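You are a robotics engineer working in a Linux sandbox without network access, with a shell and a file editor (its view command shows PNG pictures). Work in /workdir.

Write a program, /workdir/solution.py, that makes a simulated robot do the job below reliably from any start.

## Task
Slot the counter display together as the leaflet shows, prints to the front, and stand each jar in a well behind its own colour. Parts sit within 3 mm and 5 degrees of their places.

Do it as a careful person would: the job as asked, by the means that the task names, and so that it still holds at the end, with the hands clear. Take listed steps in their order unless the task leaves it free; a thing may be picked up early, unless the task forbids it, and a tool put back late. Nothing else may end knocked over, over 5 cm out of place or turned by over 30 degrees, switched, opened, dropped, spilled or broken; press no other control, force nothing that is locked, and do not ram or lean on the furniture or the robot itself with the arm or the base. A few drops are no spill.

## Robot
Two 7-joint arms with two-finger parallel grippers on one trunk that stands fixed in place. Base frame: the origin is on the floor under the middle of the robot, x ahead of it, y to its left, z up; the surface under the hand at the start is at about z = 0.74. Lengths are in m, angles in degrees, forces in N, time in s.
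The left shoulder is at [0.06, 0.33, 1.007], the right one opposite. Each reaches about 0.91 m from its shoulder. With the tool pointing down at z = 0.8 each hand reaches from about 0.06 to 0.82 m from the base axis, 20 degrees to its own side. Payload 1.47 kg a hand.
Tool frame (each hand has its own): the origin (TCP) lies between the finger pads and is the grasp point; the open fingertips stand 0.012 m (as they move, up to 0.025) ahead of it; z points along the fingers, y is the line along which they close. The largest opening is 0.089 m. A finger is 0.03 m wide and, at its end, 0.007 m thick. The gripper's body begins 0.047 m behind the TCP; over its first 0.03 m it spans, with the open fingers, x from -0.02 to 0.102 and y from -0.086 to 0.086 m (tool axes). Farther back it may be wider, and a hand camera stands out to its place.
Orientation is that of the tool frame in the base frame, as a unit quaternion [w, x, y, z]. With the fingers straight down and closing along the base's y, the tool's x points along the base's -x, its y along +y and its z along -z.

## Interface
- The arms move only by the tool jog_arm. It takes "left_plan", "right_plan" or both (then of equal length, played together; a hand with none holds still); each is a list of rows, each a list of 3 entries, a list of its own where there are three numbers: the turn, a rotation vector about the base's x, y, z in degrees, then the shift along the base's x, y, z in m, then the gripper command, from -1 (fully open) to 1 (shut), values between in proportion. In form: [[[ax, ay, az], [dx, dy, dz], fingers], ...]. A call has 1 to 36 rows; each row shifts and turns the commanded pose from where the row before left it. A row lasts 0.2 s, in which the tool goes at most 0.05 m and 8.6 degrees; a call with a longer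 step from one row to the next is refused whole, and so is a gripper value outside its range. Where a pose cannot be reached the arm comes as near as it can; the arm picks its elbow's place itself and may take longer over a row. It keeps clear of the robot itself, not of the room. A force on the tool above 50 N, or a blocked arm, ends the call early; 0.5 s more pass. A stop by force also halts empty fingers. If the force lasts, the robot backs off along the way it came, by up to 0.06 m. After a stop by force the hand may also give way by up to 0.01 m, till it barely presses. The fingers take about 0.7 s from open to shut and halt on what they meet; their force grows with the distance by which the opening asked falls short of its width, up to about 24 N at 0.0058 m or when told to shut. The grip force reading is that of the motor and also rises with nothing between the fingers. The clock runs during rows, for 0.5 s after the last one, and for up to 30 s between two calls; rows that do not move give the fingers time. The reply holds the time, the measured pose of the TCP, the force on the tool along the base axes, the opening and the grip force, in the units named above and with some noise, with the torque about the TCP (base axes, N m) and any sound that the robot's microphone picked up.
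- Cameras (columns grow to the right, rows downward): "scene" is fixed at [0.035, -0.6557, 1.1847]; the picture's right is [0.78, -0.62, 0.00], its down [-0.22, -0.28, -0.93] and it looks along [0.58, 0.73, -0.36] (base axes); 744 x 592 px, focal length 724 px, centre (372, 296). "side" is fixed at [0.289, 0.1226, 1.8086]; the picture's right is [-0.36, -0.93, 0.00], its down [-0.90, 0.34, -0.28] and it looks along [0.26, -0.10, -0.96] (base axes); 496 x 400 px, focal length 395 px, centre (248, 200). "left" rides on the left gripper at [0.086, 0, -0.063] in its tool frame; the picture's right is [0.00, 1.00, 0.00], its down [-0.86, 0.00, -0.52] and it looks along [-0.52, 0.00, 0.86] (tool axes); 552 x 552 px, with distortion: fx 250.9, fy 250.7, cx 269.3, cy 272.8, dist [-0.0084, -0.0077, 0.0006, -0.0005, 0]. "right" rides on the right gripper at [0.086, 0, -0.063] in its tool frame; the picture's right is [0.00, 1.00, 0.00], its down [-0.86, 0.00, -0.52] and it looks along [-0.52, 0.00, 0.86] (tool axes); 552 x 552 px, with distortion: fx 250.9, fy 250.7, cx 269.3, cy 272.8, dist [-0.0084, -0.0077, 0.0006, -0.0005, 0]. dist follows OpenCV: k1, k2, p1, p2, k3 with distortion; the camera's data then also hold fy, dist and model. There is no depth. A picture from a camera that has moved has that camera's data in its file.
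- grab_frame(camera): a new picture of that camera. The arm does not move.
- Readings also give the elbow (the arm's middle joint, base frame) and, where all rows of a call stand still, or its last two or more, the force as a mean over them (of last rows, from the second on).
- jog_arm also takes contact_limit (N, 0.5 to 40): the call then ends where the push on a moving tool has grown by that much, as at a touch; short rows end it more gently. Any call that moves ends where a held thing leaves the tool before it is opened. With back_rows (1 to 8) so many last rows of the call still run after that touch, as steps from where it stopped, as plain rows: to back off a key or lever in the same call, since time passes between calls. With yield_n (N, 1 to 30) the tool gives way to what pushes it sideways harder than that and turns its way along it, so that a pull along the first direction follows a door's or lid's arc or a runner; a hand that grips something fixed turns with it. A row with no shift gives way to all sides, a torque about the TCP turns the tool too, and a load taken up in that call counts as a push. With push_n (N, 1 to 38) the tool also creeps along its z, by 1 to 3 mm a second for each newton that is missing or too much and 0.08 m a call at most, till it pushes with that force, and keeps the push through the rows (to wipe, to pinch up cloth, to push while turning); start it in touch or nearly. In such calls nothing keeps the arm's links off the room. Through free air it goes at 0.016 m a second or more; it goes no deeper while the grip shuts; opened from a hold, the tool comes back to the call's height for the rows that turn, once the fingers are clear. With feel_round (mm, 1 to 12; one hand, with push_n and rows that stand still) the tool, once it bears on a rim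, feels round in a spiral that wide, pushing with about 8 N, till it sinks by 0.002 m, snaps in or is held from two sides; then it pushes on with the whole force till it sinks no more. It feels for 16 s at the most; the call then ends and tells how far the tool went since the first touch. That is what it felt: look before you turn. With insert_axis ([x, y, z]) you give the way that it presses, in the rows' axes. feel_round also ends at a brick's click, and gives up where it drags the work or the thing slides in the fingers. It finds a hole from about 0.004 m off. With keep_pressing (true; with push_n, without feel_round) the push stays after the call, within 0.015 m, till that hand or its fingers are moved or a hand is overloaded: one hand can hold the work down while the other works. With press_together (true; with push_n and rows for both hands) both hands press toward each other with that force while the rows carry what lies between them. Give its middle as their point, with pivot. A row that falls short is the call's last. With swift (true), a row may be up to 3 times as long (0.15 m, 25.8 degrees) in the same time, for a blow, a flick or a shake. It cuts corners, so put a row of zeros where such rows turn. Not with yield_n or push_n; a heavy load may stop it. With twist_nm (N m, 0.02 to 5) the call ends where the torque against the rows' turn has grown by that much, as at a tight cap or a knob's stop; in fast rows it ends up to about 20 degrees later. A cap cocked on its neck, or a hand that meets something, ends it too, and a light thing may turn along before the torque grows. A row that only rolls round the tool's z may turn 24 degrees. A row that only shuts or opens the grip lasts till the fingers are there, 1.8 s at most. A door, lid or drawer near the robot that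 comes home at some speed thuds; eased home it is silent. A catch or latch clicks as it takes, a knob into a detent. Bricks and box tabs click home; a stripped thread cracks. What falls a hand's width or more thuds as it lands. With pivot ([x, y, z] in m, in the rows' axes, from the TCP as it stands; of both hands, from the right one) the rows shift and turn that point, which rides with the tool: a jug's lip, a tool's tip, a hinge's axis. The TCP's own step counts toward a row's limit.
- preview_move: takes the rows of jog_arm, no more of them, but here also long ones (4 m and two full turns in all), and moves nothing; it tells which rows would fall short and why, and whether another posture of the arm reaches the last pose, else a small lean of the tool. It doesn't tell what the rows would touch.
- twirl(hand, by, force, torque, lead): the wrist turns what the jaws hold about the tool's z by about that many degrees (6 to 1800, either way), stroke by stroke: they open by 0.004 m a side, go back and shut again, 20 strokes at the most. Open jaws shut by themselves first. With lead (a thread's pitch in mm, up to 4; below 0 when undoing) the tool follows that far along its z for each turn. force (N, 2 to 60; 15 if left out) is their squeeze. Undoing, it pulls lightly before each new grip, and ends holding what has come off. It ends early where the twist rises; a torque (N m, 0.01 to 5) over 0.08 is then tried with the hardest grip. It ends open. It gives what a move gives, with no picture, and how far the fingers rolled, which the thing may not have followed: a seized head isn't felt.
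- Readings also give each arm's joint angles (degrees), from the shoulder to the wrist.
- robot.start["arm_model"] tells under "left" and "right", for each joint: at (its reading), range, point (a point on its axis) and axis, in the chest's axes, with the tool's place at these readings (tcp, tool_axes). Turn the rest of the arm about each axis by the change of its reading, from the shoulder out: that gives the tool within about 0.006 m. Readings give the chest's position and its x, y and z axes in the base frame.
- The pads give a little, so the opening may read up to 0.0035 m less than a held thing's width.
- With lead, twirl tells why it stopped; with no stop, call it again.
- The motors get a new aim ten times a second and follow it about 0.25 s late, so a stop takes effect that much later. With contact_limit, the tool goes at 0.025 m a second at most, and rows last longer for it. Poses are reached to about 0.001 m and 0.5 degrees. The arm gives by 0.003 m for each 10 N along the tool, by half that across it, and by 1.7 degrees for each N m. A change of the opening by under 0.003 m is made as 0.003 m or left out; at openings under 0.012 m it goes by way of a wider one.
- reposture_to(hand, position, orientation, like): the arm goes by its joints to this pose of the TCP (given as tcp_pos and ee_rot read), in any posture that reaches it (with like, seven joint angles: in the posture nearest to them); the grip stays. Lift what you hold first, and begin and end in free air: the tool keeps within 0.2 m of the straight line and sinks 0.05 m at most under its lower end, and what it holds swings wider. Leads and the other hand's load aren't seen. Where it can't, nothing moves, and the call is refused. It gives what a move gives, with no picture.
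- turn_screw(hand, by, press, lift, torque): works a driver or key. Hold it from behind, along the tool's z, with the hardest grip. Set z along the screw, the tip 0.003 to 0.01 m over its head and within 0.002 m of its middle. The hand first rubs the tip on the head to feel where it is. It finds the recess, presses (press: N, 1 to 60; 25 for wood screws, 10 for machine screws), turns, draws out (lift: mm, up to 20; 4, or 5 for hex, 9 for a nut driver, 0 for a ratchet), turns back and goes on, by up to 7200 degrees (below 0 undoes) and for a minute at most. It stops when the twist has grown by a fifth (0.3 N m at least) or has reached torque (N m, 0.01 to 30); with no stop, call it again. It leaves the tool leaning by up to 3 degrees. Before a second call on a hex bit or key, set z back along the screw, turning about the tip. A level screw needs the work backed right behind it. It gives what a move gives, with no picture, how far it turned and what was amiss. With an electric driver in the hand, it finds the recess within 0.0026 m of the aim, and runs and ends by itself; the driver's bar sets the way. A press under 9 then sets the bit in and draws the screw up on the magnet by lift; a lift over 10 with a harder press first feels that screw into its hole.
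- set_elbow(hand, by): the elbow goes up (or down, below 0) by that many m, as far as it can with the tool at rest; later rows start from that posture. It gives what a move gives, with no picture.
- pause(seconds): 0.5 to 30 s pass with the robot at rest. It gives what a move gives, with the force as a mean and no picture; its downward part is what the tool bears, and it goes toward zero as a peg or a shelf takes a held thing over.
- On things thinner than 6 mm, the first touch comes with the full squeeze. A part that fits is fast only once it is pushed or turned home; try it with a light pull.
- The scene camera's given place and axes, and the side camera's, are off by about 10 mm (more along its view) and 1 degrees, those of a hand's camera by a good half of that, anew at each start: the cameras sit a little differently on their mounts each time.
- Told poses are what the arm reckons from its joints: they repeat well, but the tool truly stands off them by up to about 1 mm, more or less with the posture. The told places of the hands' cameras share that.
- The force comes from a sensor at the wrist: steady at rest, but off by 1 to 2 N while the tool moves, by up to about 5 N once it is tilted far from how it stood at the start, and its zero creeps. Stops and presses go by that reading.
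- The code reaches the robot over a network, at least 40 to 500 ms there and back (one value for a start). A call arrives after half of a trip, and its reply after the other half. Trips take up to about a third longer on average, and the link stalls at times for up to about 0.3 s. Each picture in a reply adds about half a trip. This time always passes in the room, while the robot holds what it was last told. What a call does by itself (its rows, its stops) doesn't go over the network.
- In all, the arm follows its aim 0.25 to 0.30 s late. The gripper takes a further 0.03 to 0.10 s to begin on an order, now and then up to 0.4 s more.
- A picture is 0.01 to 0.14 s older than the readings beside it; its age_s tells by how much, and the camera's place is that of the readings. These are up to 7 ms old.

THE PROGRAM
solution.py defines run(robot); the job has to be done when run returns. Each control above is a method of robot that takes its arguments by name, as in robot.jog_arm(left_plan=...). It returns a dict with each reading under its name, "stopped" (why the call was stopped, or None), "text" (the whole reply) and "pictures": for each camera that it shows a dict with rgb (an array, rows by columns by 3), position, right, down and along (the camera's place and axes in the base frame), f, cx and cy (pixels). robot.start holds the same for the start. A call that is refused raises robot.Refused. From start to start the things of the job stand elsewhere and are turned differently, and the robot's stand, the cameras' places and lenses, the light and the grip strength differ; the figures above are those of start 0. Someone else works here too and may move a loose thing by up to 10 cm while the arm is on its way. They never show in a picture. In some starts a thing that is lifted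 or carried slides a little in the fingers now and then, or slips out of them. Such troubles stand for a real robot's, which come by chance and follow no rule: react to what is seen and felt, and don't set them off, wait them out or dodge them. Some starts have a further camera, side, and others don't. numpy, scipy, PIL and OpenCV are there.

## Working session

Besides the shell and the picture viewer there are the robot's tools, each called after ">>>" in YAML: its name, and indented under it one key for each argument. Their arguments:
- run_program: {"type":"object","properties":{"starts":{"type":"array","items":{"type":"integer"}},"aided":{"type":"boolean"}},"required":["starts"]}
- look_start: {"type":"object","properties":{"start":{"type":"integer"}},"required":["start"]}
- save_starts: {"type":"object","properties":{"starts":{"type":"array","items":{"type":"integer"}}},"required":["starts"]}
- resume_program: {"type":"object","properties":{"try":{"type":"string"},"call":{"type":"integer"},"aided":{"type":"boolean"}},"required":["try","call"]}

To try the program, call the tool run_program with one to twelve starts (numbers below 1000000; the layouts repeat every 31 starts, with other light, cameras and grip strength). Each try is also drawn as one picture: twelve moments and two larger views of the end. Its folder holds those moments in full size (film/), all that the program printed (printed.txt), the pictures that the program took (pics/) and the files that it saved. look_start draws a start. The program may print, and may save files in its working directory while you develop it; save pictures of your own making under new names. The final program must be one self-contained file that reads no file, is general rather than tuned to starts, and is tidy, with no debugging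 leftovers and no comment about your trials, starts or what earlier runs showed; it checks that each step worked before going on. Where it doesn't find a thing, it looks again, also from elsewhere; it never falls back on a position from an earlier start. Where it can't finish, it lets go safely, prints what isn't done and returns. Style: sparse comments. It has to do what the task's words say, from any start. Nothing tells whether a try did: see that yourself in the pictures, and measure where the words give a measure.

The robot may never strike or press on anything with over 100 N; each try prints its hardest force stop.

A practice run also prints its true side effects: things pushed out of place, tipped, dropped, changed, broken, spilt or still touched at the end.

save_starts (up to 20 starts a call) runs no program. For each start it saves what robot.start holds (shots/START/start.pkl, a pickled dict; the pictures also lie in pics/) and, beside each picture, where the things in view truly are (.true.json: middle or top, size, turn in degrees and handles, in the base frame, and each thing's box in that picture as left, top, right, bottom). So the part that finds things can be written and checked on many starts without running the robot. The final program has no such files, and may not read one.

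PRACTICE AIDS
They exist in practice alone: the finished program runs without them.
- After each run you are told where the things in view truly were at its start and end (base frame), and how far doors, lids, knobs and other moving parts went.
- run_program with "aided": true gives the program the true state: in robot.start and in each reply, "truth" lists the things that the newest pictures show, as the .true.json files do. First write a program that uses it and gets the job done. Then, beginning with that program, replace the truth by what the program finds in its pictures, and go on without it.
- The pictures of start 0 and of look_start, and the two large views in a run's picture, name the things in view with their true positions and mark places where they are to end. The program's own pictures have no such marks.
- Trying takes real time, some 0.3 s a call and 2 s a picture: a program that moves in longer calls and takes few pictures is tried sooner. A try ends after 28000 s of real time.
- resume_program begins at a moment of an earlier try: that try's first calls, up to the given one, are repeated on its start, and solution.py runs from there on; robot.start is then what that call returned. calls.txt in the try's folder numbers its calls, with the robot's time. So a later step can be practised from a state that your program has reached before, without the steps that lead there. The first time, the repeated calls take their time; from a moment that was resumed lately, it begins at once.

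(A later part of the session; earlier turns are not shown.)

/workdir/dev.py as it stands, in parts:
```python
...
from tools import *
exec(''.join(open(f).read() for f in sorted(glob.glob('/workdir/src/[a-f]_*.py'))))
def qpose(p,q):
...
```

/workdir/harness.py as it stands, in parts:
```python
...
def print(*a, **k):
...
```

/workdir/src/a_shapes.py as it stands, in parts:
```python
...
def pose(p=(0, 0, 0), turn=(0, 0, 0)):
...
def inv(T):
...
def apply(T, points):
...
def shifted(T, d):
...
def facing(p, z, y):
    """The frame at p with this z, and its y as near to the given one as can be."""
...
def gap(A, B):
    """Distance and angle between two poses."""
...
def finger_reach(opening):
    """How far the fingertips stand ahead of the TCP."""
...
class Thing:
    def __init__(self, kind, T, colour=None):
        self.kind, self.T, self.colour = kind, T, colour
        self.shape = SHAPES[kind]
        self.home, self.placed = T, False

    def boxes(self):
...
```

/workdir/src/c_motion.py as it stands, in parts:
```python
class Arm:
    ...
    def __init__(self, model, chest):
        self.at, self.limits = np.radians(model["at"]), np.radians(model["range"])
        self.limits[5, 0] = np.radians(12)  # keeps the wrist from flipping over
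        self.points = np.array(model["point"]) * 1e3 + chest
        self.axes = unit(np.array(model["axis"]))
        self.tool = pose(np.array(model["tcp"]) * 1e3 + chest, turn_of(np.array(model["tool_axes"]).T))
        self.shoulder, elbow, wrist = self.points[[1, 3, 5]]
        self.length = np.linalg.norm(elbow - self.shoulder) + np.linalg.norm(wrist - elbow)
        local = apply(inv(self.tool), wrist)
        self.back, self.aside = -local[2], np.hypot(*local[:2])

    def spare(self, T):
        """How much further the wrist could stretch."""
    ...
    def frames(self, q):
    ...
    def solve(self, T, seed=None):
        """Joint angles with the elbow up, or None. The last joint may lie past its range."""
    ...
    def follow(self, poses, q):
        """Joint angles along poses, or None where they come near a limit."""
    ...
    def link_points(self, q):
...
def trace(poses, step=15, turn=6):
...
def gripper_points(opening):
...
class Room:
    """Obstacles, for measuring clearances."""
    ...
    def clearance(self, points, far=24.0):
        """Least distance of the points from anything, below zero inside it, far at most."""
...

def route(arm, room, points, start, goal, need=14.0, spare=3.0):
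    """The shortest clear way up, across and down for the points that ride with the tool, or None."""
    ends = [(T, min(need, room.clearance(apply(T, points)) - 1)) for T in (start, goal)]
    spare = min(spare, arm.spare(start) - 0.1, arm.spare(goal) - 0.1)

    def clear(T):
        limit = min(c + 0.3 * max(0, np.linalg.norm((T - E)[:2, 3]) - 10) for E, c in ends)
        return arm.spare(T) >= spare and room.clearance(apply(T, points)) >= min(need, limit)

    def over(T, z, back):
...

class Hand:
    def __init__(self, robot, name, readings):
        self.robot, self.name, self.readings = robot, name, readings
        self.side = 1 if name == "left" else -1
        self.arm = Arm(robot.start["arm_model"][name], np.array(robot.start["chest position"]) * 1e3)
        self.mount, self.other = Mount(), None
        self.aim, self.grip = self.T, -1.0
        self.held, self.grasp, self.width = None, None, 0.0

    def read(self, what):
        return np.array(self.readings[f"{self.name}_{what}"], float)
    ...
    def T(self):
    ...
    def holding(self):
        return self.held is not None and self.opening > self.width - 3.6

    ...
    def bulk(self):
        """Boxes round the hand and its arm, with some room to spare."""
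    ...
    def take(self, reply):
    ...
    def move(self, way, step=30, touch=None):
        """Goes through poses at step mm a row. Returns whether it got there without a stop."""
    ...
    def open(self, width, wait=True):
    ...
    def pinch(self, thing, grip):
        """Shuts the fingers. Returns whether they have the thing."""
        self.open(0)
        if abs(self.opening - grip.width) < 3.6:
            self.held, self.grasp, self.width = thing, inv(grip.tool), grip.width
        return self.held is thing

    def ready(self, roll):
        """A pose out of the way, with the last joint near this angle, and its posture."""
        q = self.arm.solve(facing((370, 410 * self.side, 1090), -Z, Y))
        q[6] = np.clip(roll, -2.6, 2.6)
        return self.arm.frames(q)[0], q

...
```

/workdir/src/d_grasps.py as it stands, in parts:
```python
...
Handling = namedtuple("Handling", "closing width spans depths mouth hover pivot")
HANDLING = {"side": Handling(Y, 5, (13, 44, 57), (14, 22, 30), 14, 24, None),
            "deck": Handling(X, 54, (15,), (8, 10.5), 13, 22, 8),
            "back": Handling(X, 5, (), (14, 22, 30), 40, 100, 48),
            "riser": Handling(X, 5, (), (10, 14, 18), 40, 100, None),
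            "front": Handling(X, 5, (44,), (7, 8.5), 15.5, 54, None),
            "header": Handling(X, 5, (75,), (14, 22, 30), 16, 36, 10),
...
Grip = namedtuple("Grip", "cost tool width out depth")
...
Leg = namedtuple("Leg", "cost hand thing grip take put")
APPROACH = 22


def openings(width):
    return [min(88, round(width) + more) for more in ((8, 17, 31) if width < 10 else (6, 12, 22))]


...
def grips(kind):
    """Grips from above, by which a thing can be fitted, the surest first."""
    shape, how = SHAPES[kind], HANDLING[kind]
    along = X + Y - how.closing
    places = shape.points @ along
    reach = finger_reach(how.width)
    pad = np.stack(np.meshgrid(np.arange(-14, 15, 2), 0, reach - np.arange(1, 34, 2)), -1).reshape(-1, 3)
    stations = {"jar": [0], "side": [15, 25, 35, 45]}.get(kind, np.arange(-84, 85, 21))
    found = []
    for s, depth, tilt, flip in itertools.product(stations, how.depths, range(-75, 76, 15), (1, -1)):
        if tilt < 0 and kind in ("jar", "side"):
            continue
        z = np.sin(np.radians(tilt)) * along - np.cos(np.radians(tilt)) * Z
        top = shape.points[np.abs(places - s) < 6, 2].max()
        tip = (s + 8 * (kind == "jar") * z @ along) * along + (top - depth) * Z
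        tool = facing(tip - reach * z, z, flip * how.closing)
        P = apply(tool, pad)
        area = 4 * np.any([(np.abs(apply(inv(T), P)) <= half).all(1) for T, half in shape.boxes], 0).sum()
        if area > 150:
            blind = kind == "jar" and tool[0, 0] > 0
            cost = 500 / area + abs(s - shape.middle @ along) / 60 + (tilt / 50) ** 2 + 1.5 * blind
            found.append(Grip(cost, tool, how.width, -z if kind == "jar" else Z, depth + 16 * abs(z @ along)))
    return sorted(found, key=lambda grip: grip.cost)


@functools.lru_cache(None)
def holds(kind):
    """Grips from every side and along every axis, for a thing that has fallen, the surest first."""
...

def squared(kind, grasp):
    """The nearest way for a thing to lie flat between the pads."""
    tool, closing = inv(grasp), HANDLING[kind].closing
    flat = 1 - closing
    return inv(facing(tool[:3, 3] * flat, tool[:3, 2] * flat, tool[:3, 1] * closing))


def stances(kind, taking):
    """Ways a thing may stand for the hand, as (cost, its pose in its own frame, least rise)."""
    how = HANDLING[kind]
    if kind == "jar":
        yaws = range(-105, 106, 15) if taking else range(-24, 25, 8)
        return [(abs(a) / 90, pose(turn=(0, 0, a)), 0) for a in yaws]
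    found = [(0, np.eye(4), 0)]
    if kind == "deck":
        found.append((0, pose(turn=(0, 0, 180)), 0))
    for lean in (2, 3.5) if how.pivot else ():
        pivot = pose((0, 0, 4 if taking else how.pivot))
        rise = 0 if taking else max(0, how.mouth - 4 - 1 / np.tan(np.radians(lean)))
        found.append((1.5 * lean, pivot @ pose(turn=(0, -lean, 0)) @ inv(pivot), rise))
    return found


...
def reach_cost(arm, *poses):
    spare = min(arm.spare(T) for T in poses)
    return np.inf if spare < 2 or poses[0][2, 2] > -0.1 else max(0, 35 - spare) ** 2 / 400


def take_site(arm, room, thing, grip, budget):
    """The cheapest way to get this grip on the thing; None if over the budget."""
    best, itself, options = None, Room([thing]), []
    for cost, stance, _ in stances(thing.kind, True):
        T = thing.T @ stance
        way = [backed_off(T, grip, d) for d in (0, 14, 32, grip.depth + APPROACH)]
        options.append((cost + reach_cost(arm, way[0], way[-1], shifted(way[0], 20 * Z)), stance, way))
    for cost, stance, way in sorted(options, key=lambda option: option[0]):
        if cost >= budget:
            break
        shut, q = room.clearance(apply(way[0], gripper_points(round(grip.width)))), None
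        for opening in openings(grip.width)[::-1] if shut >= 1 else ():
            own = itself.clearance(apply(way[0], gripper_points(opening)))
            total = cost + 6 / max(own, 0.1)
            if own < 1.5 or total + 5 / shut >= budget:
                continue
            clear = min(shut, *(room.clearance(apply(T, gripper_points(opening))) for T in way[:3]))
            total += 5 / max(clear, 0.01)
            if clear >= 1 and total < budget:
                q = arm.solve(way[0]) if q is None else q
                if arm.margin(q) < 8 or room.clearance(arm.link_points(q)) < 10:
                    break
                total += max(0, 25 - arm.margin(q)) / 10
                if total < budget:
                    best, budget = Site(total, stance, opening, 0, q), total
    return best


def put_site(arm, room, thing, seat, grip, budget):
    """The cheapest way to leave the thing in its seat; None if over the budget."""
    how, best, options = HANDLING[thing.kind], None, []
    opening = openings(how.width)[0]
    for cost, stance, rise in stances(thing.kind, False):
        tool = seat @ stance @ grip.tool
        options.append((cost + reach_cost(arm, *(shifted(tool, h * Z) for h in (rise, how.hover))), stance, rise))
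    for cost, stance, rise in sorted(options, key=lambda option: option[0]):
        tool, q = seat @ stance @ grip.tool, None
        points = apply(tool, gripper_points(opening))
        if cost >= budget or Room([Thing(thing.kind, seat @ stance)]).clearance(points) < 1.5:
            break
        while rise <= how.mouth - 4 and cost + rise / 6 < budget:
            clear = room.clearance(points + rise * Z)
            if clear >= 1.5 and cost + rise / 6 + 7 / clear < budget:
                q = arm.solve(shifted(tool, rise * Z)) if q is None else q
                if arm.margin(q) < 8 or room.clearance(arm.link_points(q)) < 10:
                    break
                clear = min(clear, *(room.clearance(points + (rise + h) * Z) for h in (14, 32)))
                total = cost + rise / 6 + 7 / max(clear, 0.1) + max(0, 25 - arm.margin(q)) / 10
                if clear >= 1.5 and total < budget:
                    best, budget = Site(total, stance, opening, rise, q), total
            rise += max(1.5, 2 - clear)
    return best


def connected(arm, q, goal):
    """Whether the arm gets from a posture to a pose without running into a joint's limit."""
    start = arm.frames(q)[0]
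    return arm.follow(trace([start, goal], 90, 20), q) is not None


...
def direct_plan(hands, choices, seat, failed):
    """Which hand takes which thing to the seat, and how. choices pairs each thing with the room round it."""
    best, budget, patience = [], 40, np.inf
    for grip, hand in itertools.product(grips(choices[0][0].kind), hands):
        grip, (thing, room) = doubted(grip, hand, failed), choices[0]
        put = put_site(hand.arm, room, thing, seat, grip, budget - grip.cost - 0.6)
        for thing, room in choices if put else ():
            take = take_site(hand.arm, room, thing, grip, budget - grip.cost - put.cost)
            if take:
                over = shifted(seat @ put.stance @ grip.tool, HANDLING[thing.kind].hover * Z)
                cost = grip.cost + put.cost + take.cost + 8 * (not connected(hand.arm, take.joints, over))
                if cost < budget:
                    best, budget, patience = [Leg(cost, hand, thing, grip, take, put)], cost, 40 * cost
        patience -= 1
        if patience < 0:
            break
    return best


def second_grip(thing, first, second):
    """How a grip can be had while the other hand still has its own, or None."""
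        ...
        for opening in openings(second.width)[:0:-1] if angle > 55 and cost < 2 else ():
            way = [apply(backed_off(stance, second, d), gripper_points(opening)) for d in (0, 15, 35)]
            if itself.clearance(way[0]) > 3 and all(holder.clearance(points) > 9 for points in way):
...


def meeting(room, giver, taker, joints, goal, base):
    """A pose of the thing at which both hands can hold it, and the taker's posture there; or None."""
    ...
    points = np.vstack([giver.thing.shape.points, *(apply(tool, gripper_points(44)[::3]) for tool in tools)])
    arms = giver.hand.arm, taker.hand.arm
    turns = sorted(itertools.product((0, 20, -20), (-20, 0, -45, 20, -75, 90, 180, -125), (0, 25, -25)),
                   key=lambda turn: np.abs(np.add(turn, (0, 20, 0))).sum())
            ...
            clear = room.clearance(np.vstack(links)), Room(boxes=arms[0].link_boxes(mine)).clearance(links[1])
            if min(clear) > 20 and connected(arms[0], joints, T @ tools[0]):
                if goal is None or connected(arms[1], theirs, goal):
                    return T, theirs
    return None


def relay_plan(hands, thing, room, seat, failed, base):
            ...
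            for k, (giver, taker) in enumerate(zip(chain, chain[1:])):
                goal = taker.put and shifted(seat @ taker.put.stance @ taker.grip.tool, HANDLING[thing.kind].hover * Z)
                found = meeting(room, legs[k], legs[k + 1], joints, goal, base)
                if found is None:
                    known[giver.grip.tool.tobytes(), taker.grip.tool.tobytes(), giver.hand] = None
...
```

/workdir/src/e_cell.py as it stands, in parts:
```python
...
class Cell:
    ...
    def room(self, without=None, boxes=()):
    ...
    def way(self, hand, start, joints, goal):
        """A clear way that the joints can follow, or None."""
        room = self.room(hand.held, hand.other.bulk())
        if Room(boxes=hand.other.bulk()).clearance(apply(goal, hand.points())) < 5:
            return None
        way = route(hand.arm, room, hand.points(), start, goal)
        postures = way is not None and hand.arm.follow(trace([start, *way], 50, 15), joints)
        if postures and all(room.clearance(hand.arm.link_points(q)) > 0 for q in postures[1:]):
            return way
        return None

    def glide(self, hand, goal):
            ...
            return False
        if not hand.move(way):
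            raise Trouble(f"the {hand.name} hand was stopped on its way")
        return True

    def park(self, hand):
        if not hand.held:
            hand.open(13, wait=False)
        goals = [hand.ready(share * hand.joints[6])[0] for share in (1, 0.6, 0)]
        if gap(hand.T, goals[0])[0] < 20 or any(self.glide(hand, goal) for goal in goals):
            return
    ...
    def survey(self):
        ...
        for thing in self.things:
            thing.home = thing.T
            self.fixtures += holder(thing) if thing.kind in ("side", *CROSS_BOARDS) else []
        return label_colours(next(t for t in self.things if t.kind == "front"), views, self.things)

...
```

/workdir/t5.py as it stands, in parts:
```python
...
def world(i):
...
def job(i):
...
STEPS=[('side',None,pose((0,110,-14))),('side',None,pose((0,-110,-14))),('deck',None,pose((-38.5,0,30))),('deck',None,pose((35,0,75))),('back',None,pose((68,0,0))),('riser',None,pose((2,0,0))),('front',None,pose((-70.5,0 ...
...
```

```bash
cd /workdir && python3 - <<'EOF'
import re
def sub(f,a,b,n=1):
    s=open(f).read(); assert s.count(a)>=1,(f,a); open(f,'w').write(s.replace(a,b) if n==0 else s.replace(a,b,n))
A,C,D,E='src/a_shapes.py','src/c_motion.py','src/d_grasps.py','src/e_cell.py'
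sub(A,"        self.home, self.placed = T, False\n","        self.places, self.placed = [], False\n")
sub(C,"""  # keeps the wrist from flipping over
""","""  # keeps the wrist from flipping over
        self.limits[6] += np.radians((-14, 14))  # the elbow swings to make up for the last joint
""")
sub(C,'''def route(arm, room, points, start, goal, need=14.0, spare=3.0):
    """The shortest clear way up, across and down for the points that ride with the tool, or None."""''',
'''def route(arm, room, points, start, goal, need=14.0, spare=3.0):
    """The shortest clear way up, across and down for the points that ride with the tool, or None."""''')
sub(C,'''

class Hand:''','''

def clear_way(arm, room, points, start, joints, goal):
    """A route that the joints can follow with the arm's links clear, or None."""
    way = route(arm, room, points, start, goal)
    postures = way is not None and arm.follow(trace([start, *way], 50, 15), joints)
    return way if postures and all(room.clearance(arm.link_points(q)) > 0 for q in postures[1:]) else None


class Hand:''')
sub(C,"        self.held, self.grasp, self.width = None, None, 0.0\n","        self.held, self.hold, self.grasp = None, None, None\n")
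sub(C,"self.opening > self.width - 3.6","self.opening > self.hold.width - 3.6")
sub(C,"self.held, self.grasp, self.width = thing, inv(grip.tool), grip.width","self.held, self.hold, self.grasp = thing, grip, inv(grip.tool)")
sub(C,'''    def ready(self, roll):''','''    def raise_elbow(self):
        self.take(self.robot.set_elbow(hand=self.name, by=0.3))

    def ready(self, roll):''')
sub(D,'''def squared(kind, grasp):
    """The nearest way for a thing to lie flat between the pads."""
    tool, closing = inv(grasp), HANDLING[kind].closing
    flat = 1 - closing
    return inv(facing(tool[:3, 3] * flat, tool[:3, 2] * flat, tool[:3, 1] * closing))
''','''def squared(grip, grasp):
    """The nearest way for a thing to lie flat between the pads."""
    tool = inv(grip.tool) @ inv(grasp)
    return inv(grip.tool @ facing(tool[:3, 3] * (1, 0, 1), tool[:3, 2] * (1, 0, 1), Y))
''')
sub(D,"gripper_points(opening))) for T in way[:3]))","gripper_points(opening))) for T in way))")
sub(D,'''def connected(arm, q, goal):
    """Whether the arm gets from a posture to a pose without running into a joint's limit."""
    start = arm.frames(q)[0]
    return arm.follow(trace([start, goal], 90, 20), q) is not None
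''','''def carry_cost(arm, room, thing, grip, joints, goal):
    """The cost of carrying the thing from a posture to a pose of the tool."""
    start = shifted(arm.frames(joints)[0], LIFT * Z)
    points = np.vstack([gripper_points(round(grip.width)), apply(inv(grip.tool), thing.shape.points)])
    way = clear_way(arm, room, points, start, joints, goal)
    if way is None:
        return DETOUR
    return gap(start, goal)[1] / 120 + (max(T[2, 3] for T in way) - goal[2, 3]) / 100


def over_seat(leg, seat):
    return shifted(seat @ leg.put.stance @ leg.grip.tool, HANDLING[leg.thing.kind].hover * Z)
''')
sub(D,"APPROACH = 22\n","APPROACH, LIFT = 22, 20\nDETOUR = 8  # the cost of a carry that takes a change of posture\n")
sub(D,"shifted(way[0], 20 * Z))","shifted(way[0], LIFT * Z))")
sub(D,'''                over = shifted(seat @ put.stance @ grip.tool, HANDLING[thing.kind].hover * Z)
                cost = grip.cost + put.cost + take.cost + 8 * (not connected(hand.arm, take.joints, over))
                if cost < budget:
                    best, budget, patience = [Leg(cost, hand, thing, grip, take, put)], cost, 40 * cost
''','''                leg = Leg(grip.cost + put.cost + take.cost, hand, thing, grip, take, put)
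                cost = leg.cost + carry_cost(hand.arm, room, thing, grip, take.joints, over_seat(leg, seat))
                if cost < budget:
                    best, budget, patience = [leg._replace(cost=cost)], cost, 40 * cost
''')
sub(D,'''            if min(clear) > 20 and connected(arms[0], joints, T @ tools[0]):
                if goal is None or connected(arms[1], theirs, goal):
                    return T, theirs
''','''            if min(clear) > 20 and carry_cost(arms[0], room, thing, giver.grip, joints, T @ tools[0]) < DETOUR:
                if goal is None or carry_cost(arms[1], room, thing, taker.grip, theirs, goal) < DETOUR:
                    return T, theirs
''')
sub(D,"    arms = giver.hand.arm, taker.hand.arm\n","    thing, arms = giver.thing, (giver.hand.arm, taker.hand.arm)\n")
sub(D,'''                goal = taker.put and shifted(seat @ taker.put.stance @ taker.grip.tool, HANDLING[thing.kind].hover * Z)
                found = meeting(room, legs[k], legs[k + 1], joints, goal, base)
''','''                found = meeting(room, legs[k], legs[k + 1], joints, taker.put and over_seat(taker, seat), base)
''')
sub(D,"for d in (0, 15, 35)]","for d in (0, 15, 35, 65)]")
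sub(E,'''        room = self.room(hand.held, hand.other.bulk())
        if Room(boxes=hand.other.bulk()).clearance(apply(goal, hand.points())) < 5:
            return None
        way = route(hand.arm, room, hand.points(), start, goal)
        postures = way is not None and hand.arm.follow(trace([start, *way], 50, 15), joints)
        if postures and all(room.clearance(hand.arm.link_points(q)) > 0 for q in postures[1:]):
            return way
        return None
''','''        if Room(boxes=hand.other.bulk()).clearance(apply(goal, hand.points())) < 5:
            return None
        return clear_way(hand.arm, self.room(hand.held, hand.other.bulk()), hand.points(), start, joints, goal)
''')
sub(E,'''        """A clear way that the joints can follow, or None."""
''','')
sub(E,"        if not hand.move(way):\n","        if not hand.move(way, 16 if hand.held else 30):\n")
sub(E,'''            return True
        q = hand.arm.solve(goal)
''','''            return True
        if hand.held:
            hand.raise_elbow()
            if self.glide(hand, goal):
                return True
        q = hand.arm.solve(goal)
''')
sub(E,"            thing.home = thing.T\n","            thing.places.append(thing.T)\n")
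EOF
cat > src/f_tmp.py <<'EOF'
EOF
rm src/f_tmp.py; time python3 t5.py 0 7 9 15 28 30 13 16 2>&1 | cut -c1-200
```

```text
start 0 [620.  65.] l3 r2 r4 l5 l2 l7 l9 l2 l4 l6 l5 l5 r4 r5 r5 r5
start 7 [670.  15.] l5 r2 r4 l6 l8 l7 l9 l4 r4 r8 l5 l5 r4 r7 r5 r5
start 9 [670.  15.] l5 r2 l4 l6 l8 l7 l9 l4 r4 r7 l5 l5 r4 r7 r5 r6
start 15 [570.  15.] r3 r2 r4 r5! l2 l7 l9 l2 l4 l6 l5 l5 r3 r8 r5 r6
start 28 [670. 115.] l3 r2 l4 l5 l10 l7 l9 l3 l3 l6 l5 l5 r5 r6 r5 r5
start 30 [570.  15.] r3 r2 r4 r5! l2 l7 l9 l2 l3 l6 l5 l5 r3 r8 r5 r6
start 13 [670. 165.] l2 r2 l4 l4 l13 l7 l9 l3 l3 l5 l5 l5 r5 r6 l5 r5
start 16 [670. 115.] l3 r2 l4 l4 l10 l7 l9 l3 l3 l6 l5 l5 r5 r6 r5 r5
real	2m13.927s
user	2m13.621s
sys	0m0.107s
```

```bash
cd /workdir && python3 t5.py -v 15 2>&1 | cut -c1-200 | head -6;  python3 t5.py -v 13 2>&1 | cut -c1-200 | sed -n '1p;6,9p'; python3 t5.py -v 5 17 2>&1 | cut -c1-200 | grep -v jar; python3 - <<'EOF'
from t5 import *
print([tuple((world(i)[0].T[:2,3]-(620,65)).round().astype(int).tolist()) for i in range(31)])
EOF
```

```text
start 15 [570.  15.]
  side   right c2.6 tip[15.  0. 67.] tilt  0 cam-1 take c0.9 w36 [0. 0.] sp162| put c0.8 h0.0 [0. 0.] sp23 way 3 1.0s
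  side   right c1.6 tip[15.  0. 59.] tilt  0 cam+1 take c0.6 w36 [0. 0.] sp176| put c0.3 h0.0 [0. 0.] sp143 way 3 0.1s
  deck   right c3.8 tip[0. 0. 2.] tilt  0 cam-1 take c1.8 w76 [0. 0.] sp227| put c0.3 h0.0 [0. 0.] sp136 way 3 1.2s
  deck   right c4.6 tip[  0. -42.   2.] tilt  0 cam+1 take c1.7 w76 [0. 0.] sp36| put c0.3 h0.0 [0. 0.] sp90 way None 4.8s
  back   left  c1.8 tip[  0.   0. 124.] tilt-15 cam-1 take c0.6 w36 [0. 0.] sp115| put c0.3 h0.0 [0. 0.] sp79 way 3 1.1s
start 13 [670. 165.]
  back   left  c12.9 tip[  0. -84. 132.] tilt-45 cam-1 take c8.8 w36 [-4.  0.] sp9| put c0.9 h0.0 [0. 0.] sp39 way 3 1.4s
  riser  left  c6.6 tip[ 0.  0. 79.] tilt  0 cam-1 take c0.6 w36 [0. 0.] sp70| put c4.0 h17.5 [0. 0.] sp79 way 3 1.0s
  front  left  c8.8 tip[ 0.  0. 37.] tilt  0 cam-1 take c2.2 w22 [0. 0.] sp183| put c4.5 h10.5 [0. 0.] sp155 way 3 0.4s
  header left  c3.1 tip[ 0.  0. 68.] tilt-45 cam-1 take c0.6 w36 [0. 0.] sp61| put c1.1 h0.0 [0. 0.] sp26 way 3 0.7s
start 5 [720.  65.]
  side   right c1.8 tip[15.  0. 59.] tilt 15 cam-1 take c0.7 w36 [0. 0.] sp88| put c0.3 h0.0 [0. 0.] sp51 way 3 0.1s
  deck   left  c3.6 tip[0. 0. 2.] tilt  0 cam-1 take c1.7 w76 [0. 0.] sp152| put c0.3 h0.0 [0. 0.] sp45 way 3 0.8s
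  deck   left  c8.4 tip[ 0. 62.  5.] tilt-15 cam-1 take c2.3 w76 [0. 0.] sp224| put c2.6 h0.0 [0. 0.] sp9 way 3 3.8s
  riser  left  c9.9 tip[ 0.  0. 79.] tilt-30 cam-1 take c1.9 w36 [0. 0.] sp17| put c5.9 h22.5 [0. 0.] sp45 way 3 2.3s
  front  left  c8.8 tip[ 0.  0. 37.] tilt  0 cam+1 take c2.2 w22 [0. 0.] sp146| put c4.5 h10.5 [0. 0.] sp73 way 3 0.4s
side:NONE r2 l4 l8 back:NONE l10 l9 header:NONE l4 r7 l5 l5 r5 r6 r5 r5
start 17 [720. -35.]
  side   left  c6.1 tip[25.  0. 88.] tilt 75 cam+1 take c2.1 w36 [0. 0.] sp13| put c0.3 h0.0 [0. 0.] sp180 way 3 1.2s
  side   right c1.9 tip[25.  0. 72.] tilt 15 cam+1 take c0.6 w36 [0. 0.] sp97| put c0.3 h0.0 [0. 0.] sp76 way 3 0.1s
  deck   right c3.7 tip[0. 0. 2.] tilt  0 cam-1 take c1.7 w76 [0. 0.] sp137| put c0.3 h0.0 [0. 0.] sp33 way 3 0.7s
  deck   right c10.9 tip[  0. -62.   5.] tilt 15 cam-1 take c2.3 w76 [0. 0.] sp47| put c5.1 h0.0 [-2.  0.] sp12 way 3 2.2s
  riser  left  c9.6 tip[ 0.  0. 79.] tilt-45 cam-1 take c0.8 w36 [0. 0.] sp28| put c6.4 h25.8 [0. 0.] sp38 way 3 1.0s
  front  left  c9.0 tip[ 0. 63. 37.] tilt  0 cam+1 take c1.3 w22 [0. 0.] sp146| put c4.5 h10.5 [0. 0.] sp58 way 3 0.7s
l6 r2 r4 r11 back:NONE l10 l9 header:NONE r4 r8 l5 r6 r5 r7 r5 r7
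[(0, 0), (0, 0), (0, 100), (50, 0), (50, -100), (100, 0), (50, 0), (50, -50), (50, 0), (50, -50), (0, -100), (0, 0), (0, -50), (50, 100), (0, -50), (-50, -50), (50, 50), (100, -100), (0, 0), (0, -50), (0, 50), (0, -50), (-50, 100), (50, 0), (0, 0), (-50, 0), (-50, -50), (-50, -100), (50, 50), (50, -100), (-50, -50)]
```

```bash
cd /workdir && cat > ed.py <<'EOF'
A,B,C,D,E,F=['/workdir/src/'+n+'.py' for n in('a_shapes','b_vision','c_motion','d_grasps','e_cell','f_job')]
H='/workdir/harness.py'
def sub(f,a,b,n=1):
    s=open(f).read(); assert s.count(a)>=1,(f,a); assert n==0 or s.count(a)==1,('many',f,a); open(f,'w').write(s.replace(a,b))
EOF
python3 - <<'EOF'
from ed import *
sub(D,"    for lean in (2, 3.5) if how.pivot else ():","    for lean in (2, 3.5, 5.5, 7.5) if how.pivot else ():")
sub(D,"((8, 17, 31) if width < 10","((8, 17, 31, 45) if width < 10")
sub(D,'''    spare = min(arm.spare(T) for T in poses)
    return np.inf if spare < 2 or poses[0][2, 2] > -0.1 else max(0, 35 - spare) ** 2 / 400
''','''    spare, across = min(arm.spare(T) for T in poses), -poses[0][1, 3] * np.sign(arm.shoulder[1])
    return np.inf if spare < 2 or poses[0][2, 2] > -0.1 else max(0, 35 - spare) ** 2 / 400 + max(0, across - 130) / 40
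''')
EOF
python3 t5.py -v 5 17 13 16 2>&1 | cut -c1-200 | grep -v "jar  "
```

```text
start 5 [720.  65.]
  side   right c1.8 tip[15.  0. 59.] tilt 15 cam-1 take c0.6 w50 [0. 0.] sp88| put c0.3 h0.0 [0. 0.] sp51 way 3 0.1s
  deck   left  c3.6 tip[0. 0. 2.] tilt  0 cam-1 take c1.7 w76 [0. 0.] sp152| put c0.3 h0.0 [0. 0.] sp45 way 3 0.8s
  deck   left  c8.4 tip[ 0. 62.  5.] tilt-15 cam-1 take c2.3 w76 [0. 0.] sp224| put c2.6 h0.0 [0. 0.] sp9 way 3 3.7s
  riser  left  c9.9 tip[ 0.  0. 79.] tilt-30 cam-1 take c1.9 w50 [0. 0.] sp17| put c5.9 h22.5 [0. 0.] sp45 way 3 2.2s
  front  left  c8.8 tip[ 0.  0. 37.] tilt  0 cam+1 take c2.2 w22 [0. 0.] sp146| put c4.5 h10.5 [0. 0.] sp73 way 3 0.4s
  header left  c15.5 tip[ 0. 42. 58.] tilt-60 cam-1 take c1.3 w50 [0. 0.] sp20| put c11.5 h1.6 [-6.  0.] sp8 way 3 0.8s
side:NONE r2 l4 l8 back:NONE l10 l9 l15 r6 r7 l5 r7 r5 r6 r5 r5
start 17 [720. -35.]
  side   left  c8.0 tip[25.  0. 88.] tilt 75 cam+1 take c4.0 w36 [0. 0.] sp13| put c0.3 h0.0 [0. 0.] sp180 way 3 1.2s
  side   right c1.7 tip[25.  0. 72.] tilt 15 cam+1 take c0.5 w50 [0. 0.] sp97| put c0.3 h0.0 [0. 0.] sp76 way 3 0.1s
  deck   right c3.7 tip[0. 0. 2.] tilt  0 cam-1 take c1.7 w76 [0. 0.] sp137| put c0.3 h0.0 [0. 0.] sp33 way 3 0.7s
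  deck   right c12.2 tip[  0. -62.   5.] tilt 15 cam-1 take c3.6 w76 [0. 0.] sp47| put c5.1 h0.0 [-2.  0.] sp12 way 3 2.5s
  riser  left  c9.6 tip[ 0.  0. 79.] tilt-45 cam-1 take c0.8 w50 [0. 0.] sp28| put c6.4 h25.8 [0. 0.] sp38 way 3 1.0s
  front  left  c9.0 tip[ 0. 63. 37.] tilt  0 cam+1 take c1.3 w22 [0. 0.] sp146| put c4.5 h10.5 [0. 0.] sp58 way 3 0.7s
  header left  c15.6 tip[ 0. 63. 55.] tilt-75 cam-1 take c0.5 w50 [0. 0.] sp31| put c11.2 h1.6 [-6.  0.] sp6 way 3 1.2s
l8 r2 r4 r12 back:NONE l10 l9 l16 r4 r8 r6 r6 r5 r7 r5 r7
start 13 [670. 165.]
  side   left  c2.4 tip[35.  0. 72.] tilt 15 cam+1 take c0.8 w36 [0. 0.] sp51| put c0.5 h0.0 [0. 0.] sp141 way 3 0.5s
  side   right c1.8 tip[15.  0. 59.] tilt 15 cam+1 take c0.6 w50 [0. 0.] sp99| put c0.3 h0.0 [0. 0.] sp45 way 3 0.1s
  deck   left  c3.9 tip[0. 0. 2.] tilt  0 cam+1 take c1.9 w76 [0. 0.] sp238| put c0.3 h0.0 [0. 0.] sp125 way 3 0.7s
  deck   left  c4.3 tip[0. 0. 5.] tilt  0 cam-1 take c1.6 w76 [0. 0.] sp251| put c0.3 h0.0 [0. 0.] sp48 way 3 2.3s
  back   left  c12.5 tip[  0. -63. 124.] tilt-30 cam-1 take c7.6 w50 [-4.  0.] sp18| put c2.7 h0.0 [0. 0.] sp29 way 3 1.4s
  riser  left  c6.6 tip[ 0.  0. 79.] tilt  0 cam-1 take c0.6 w50 [0. 0.] sp70| put c4.0 h17.5 [0. 0.] sp79 way 3 0.8s
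  front  left  c8.8 tip[ 0.  0. 37.] tilt  0 cam-1 take c2.2 w22 [0. 0.] sp183| put c4.5 h10.5 [0. 0.] sp155 way 3 0.3s
  header left  c3.1 tip[ 0.  0. 68.] tilt-45 cam-1 take c0.6 w50 [0. 0.] sp61| put c1.1 h0.0 [0. 0.] sp26 way 3 0.5s
l2 r2 l4 l4 l12 l7 l9 l3 l3 l7 l5 l5 l6 r8 l5 r5
start 16 [670. 115.]
  side   left  c2.5 tip[25.  0. 72.] tilt 15 cam+1 take c1.0 w36 [0. 0.] sp32| put c0.5 h0.0 [0. 0.] sp143 way 3 0.3s
  side   right c1.7 tip[25.  0. 72.] tilt 15 cam-1 take c0.5 w50 [0. 0.] sp108| put c0.3 h0.0 [0. 0.] sp62 way 3 0.1s
  deck   left  c3.7 tip[0. 0. 2.] tilt  0 cam-1 take c1.8 w76 [0. 0.] sp219| put c0.3 h0.0 [0. 0.] sp110 way 3 0.8s
  deck   left  c4.4 tip[0. 0. 5.] tilt  0 cam+1 take c1.7 w76 [  0. 180.] sp257| put c0.4 h0.0 [  0. 180.] sp34 way 3 2.5s
  back   left  c10.0 tip[  0. -84. 132.] tilt-45 cam-1 take c5.5 w50 [-2.  0.] sp15| put c1.4 h0.0 [0. 0.] sp33 way 3 1.8s
  riser  left  c6.6 tip[ 0.  0. 79.] tilt  0 cam+1 take c0.6 w50 [0. 0.] sp77| put c4.0 h17.5 [0. 0.] sp65 way 3 0.8s
  front  left  c8.8 tip[ 0.  0. 37.] tilt  0 cam-1 take c2.2 w22 [0. 0.] sp192| put c4.5 h10.5 [0. 0.] sp139 way 3 0.3s
  header left  c3.1 tip[ 0.  0. 68.] tilt-45 cam+1 take c0.6 w50 [0. 0.] sp84| put c1.1 h0.0 [0. 0.] sp26 way 3 0.5s
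l3 r2 l4 l4 l10 l7 l9 l3 l4 r7 l5 r5 r6 r6 r5 r5
```

```bash
cd /workdir && python3 - <<'EOF'
from ed import *
sub(D,'''"back": Handling(X, 5, (), (14, 22, 30)''','''"back": Handling(X, 5, (24,), (14, 22, 30)''')
sub(D,'''    return sorted(found, key=lambda grip: grip.cost)


@functools.lru_cache(None)
def holds(kind):''','''    for y, tilt, flip in itertools.product((113, -113), (15, 25, 35), (1, -1)) if kind == "back" else ():
        z = pose(turn=-tilt * Y)[:3, :3] @ -Z  # by an ear, which reaches further
        tip = np.array([0, y, 154.7 - 2.5 * z[0] / z[2]])
        found.append(Grip(10 + tilt / 20, facing(tip - finger_reach(24) * z, z, flip * Y), 24, Z, 10 + 16 * z[0]))
    return sorted(found, key=lambda grip: grip.cost)


@functools.lru_cache(None)
def holds(kind):''')
sub(D,"    opening = openings(how.width)[0]\n","    opening = openings(grip.width)[0]\n")
sub(D,"    for lean in (2, 3.5, 5.5, 7.5) if how.pivot else ():","    for lean in (2, 3.5, 5.5, 7) if how.pivot else ():")
sub(D,"((8, 17, 31, 45) if width < 10","((8, 17, 31) if width < 10")
EOF
cat > t13.py <<'EOF'
from t5 import *
for i in (5,17):
    j=job(i); B=j.base.T
    for k,c,S in STEPS[:4]:
        t=[t for t in j.things if t.kind==k and not t.placed][0]; t.T=B@S; t.placed=True
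    t=[t for t in j.things if t.kind=='back'][0]; room=j.room(t); S=STEPS[4][2]
    for g in grips('back')[-40:]:
        if g.width!=24: continue
        h=j.hands[0]; a=take_site(h.arm,room,t,g,30); b=put_site(h.arm,room,t,B@S,g,30)
        print(i,apply(g.tool,(0,0,24.7)).round(),g.tool[:3,2].round(2),g.tool[0,0].round(1),'own',[round(Room([Thing('back',np.eye(4))]).clearance(apply(g.tool,gripper_points(w))),1) for w in (30,36,46)],a and (round(a.cost,1),a.opening),b and (round(b.cost,1),b.rise))
EOF
python3 t13.py
```

```text
5 [  0. 113. 155.] [ 0.26  0.   -0.97] -1.0 own [np.float64(1.9), np.float64(2.0), np.float64(2.8)] (np.float64(4.0), 46) (np.float64(6.7), np.float64(7.363746717084396))
5 [  0. 113. 155.] [ 0.26  0.   -0.97] 1.0 own [np.float64(1.9), np.float64(2.0), np.float64(2.8)] (np.float64(3.6), 46) (np.float64(6.6), np.float64(7.363746717084396))
5 [   0. -113.  155.] [ 0.26  0.   -0.97] -1.0 own [np.float64(1.9), np.float64(2.0), np.float64(2.8)] (np.float64(3.8), 46) None
5 [   0. -113.  155.] [ 0.26  0.   -0.97] 1.0 own [np.float64(1.9), np.float64(2.0), np.float64(2.8)] (np.float64(3.0), 46) None
5 [  0. 113. 156.] [ 0.42  0.   -0.91] -0.9 own [np.float64(2.3), np.float64(2.4), np.float64(2.9)] (np.float64(2.3), 46) (0.3, 0)
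5 [  0. 113. 156.] [ 0.42  0.   -0.91] 0.9 own [np.float64(2.3), np.float64(2.4), np.float64(2.9)] (np.float64(2.3), 46) (0.3, 0)
5 [   0. -113.  156.] [ 0.42  0.   -0.91] -0.9 own [np.float64(2.3), np.float64(2.4), np.float64(2.9)] (np.float64(2.8), 46) None
5 [   0. -113.  156.] [ 0.42  0.   -0.91] 0.9 own [np.float64(2.3), np.float64(2.4), np.float64(2.9)] (np.float64(2.3), 46) None
5 [  0. 113. 156.] [ 0.57  0.   -0.82] -0.8 own [np.float64(1.9), np.float64(1.9), np.float64(2.5)] (np.float64(4.1), 46) (np.float64(1.6), 0)
5 [  0. 113. 156.] [ 0.57  0.   -0.82] 0.8 own [np.float64(1.9), np.float64(1.9), np.float64(2.5)] (np.float64(4.1), 46) (np.float64(1.6), 0)
5 [   0. -113.  156.] [ 0.57  0.   -0.82] -0.8 own [np.float64(1.9), np.float64(1.9), np.float64(2.5)] (np.float64(4.3), 46) (np.float64(6.5), np.float64(7.363746717084396))
5 [   0. -113.  156.] [ 0.57  0.   -0.82] 0.8 own [np.float64(1.9), np.float64(1.9), np.float64(2.5)] (np.float64(4.3), 46) (np.float64(6.5), np.float64(7.363746717084396))
17 [  0. 113. 155.] [ 0.26  0.   -0.97] -1.0 own [np.float64(1.9), np.float64(2.0), np.float64(2.8)] (np.float64(3.9), 46) (np.float64(17.0), np.float64(27.855653572025407))
17 [  0. 113. 155.] [ 0.26  0.   -0.97] 1.0 own [np.float64(1.9), np.float64(2.0), np.float64(2.8)] (np.float64(2.6), 46) (np.float64(17.0), np.float64(27.855653572025407))
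17 [   0. -113.  155.] [ 0.26  0.   -0.97] -1.0 own [np.float64(1.9), np.float64(2.0), np.float64(2.8)] (np.float64(5.8), 46) None
17 [   0. -113.  155.] [ 0.26  0.   -0.97] 1.0 own [np.float64(1.9), np.float64(2.0), np.float64(2.8)] (np.float64(5.8), 46) None
17 [  0. 113. 156.] [ 0.42  0.   -0.91] -0.9 own [np.float64(2.3), np.float64(2.4), np.float64(2.9)] (np.float64(3.5), 46) (np.float64(1.7), 0)
17 [  0. 113. 156.] [ 0.42  0.   -0.91] 0.9 own [np.float64(2.3), np.float64(2.4), np.float64(2.9)] (np.float64(2.3), 46) (np.float64(1.7), 0)
17 [   0. -113.  156.] [ 0.42  0.   -0.91] -0.9 own [np.float64(2.3), np.float64(2.4), np.float64(2.9)] (np.float64(2.3), 46) None
17 [   0. -113.  156.] [ 0.42  0.   -0.91] 0.9 own [np.float64(2.3), np.float64(2.4), np.float64(2.9)] (np.float64(2.3), 46) None
17 [  0. 113. 156.] [ 0.57  0.   -0.82] -0.8 own [np.float64(1.9), np.float64(1.9), np.float64(2.5)] None (np.float64(0.9), 0)
17 [  0. 113. 156.] [ 0.57  0.   -0.82] 0.8 own [np.float64(1.9), np.float64(1.9), np.float64(2.5)] None (np.float64(0.9), 0)
17 [   0. -113.  156.] [ 0.57  0.   -0.82] -0.8 own [np.float64(1.9), np.float64(1.9), np.float64(2.5)] (np.float64(3.8), 46) None
17 [   0. -113.  156.] [ 0.57  0.   -0.82] 0.8 own [np.float64(1.9), np.float64(1.9), np.float64(2.5)] (np.float64(3.8), 46) None
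```

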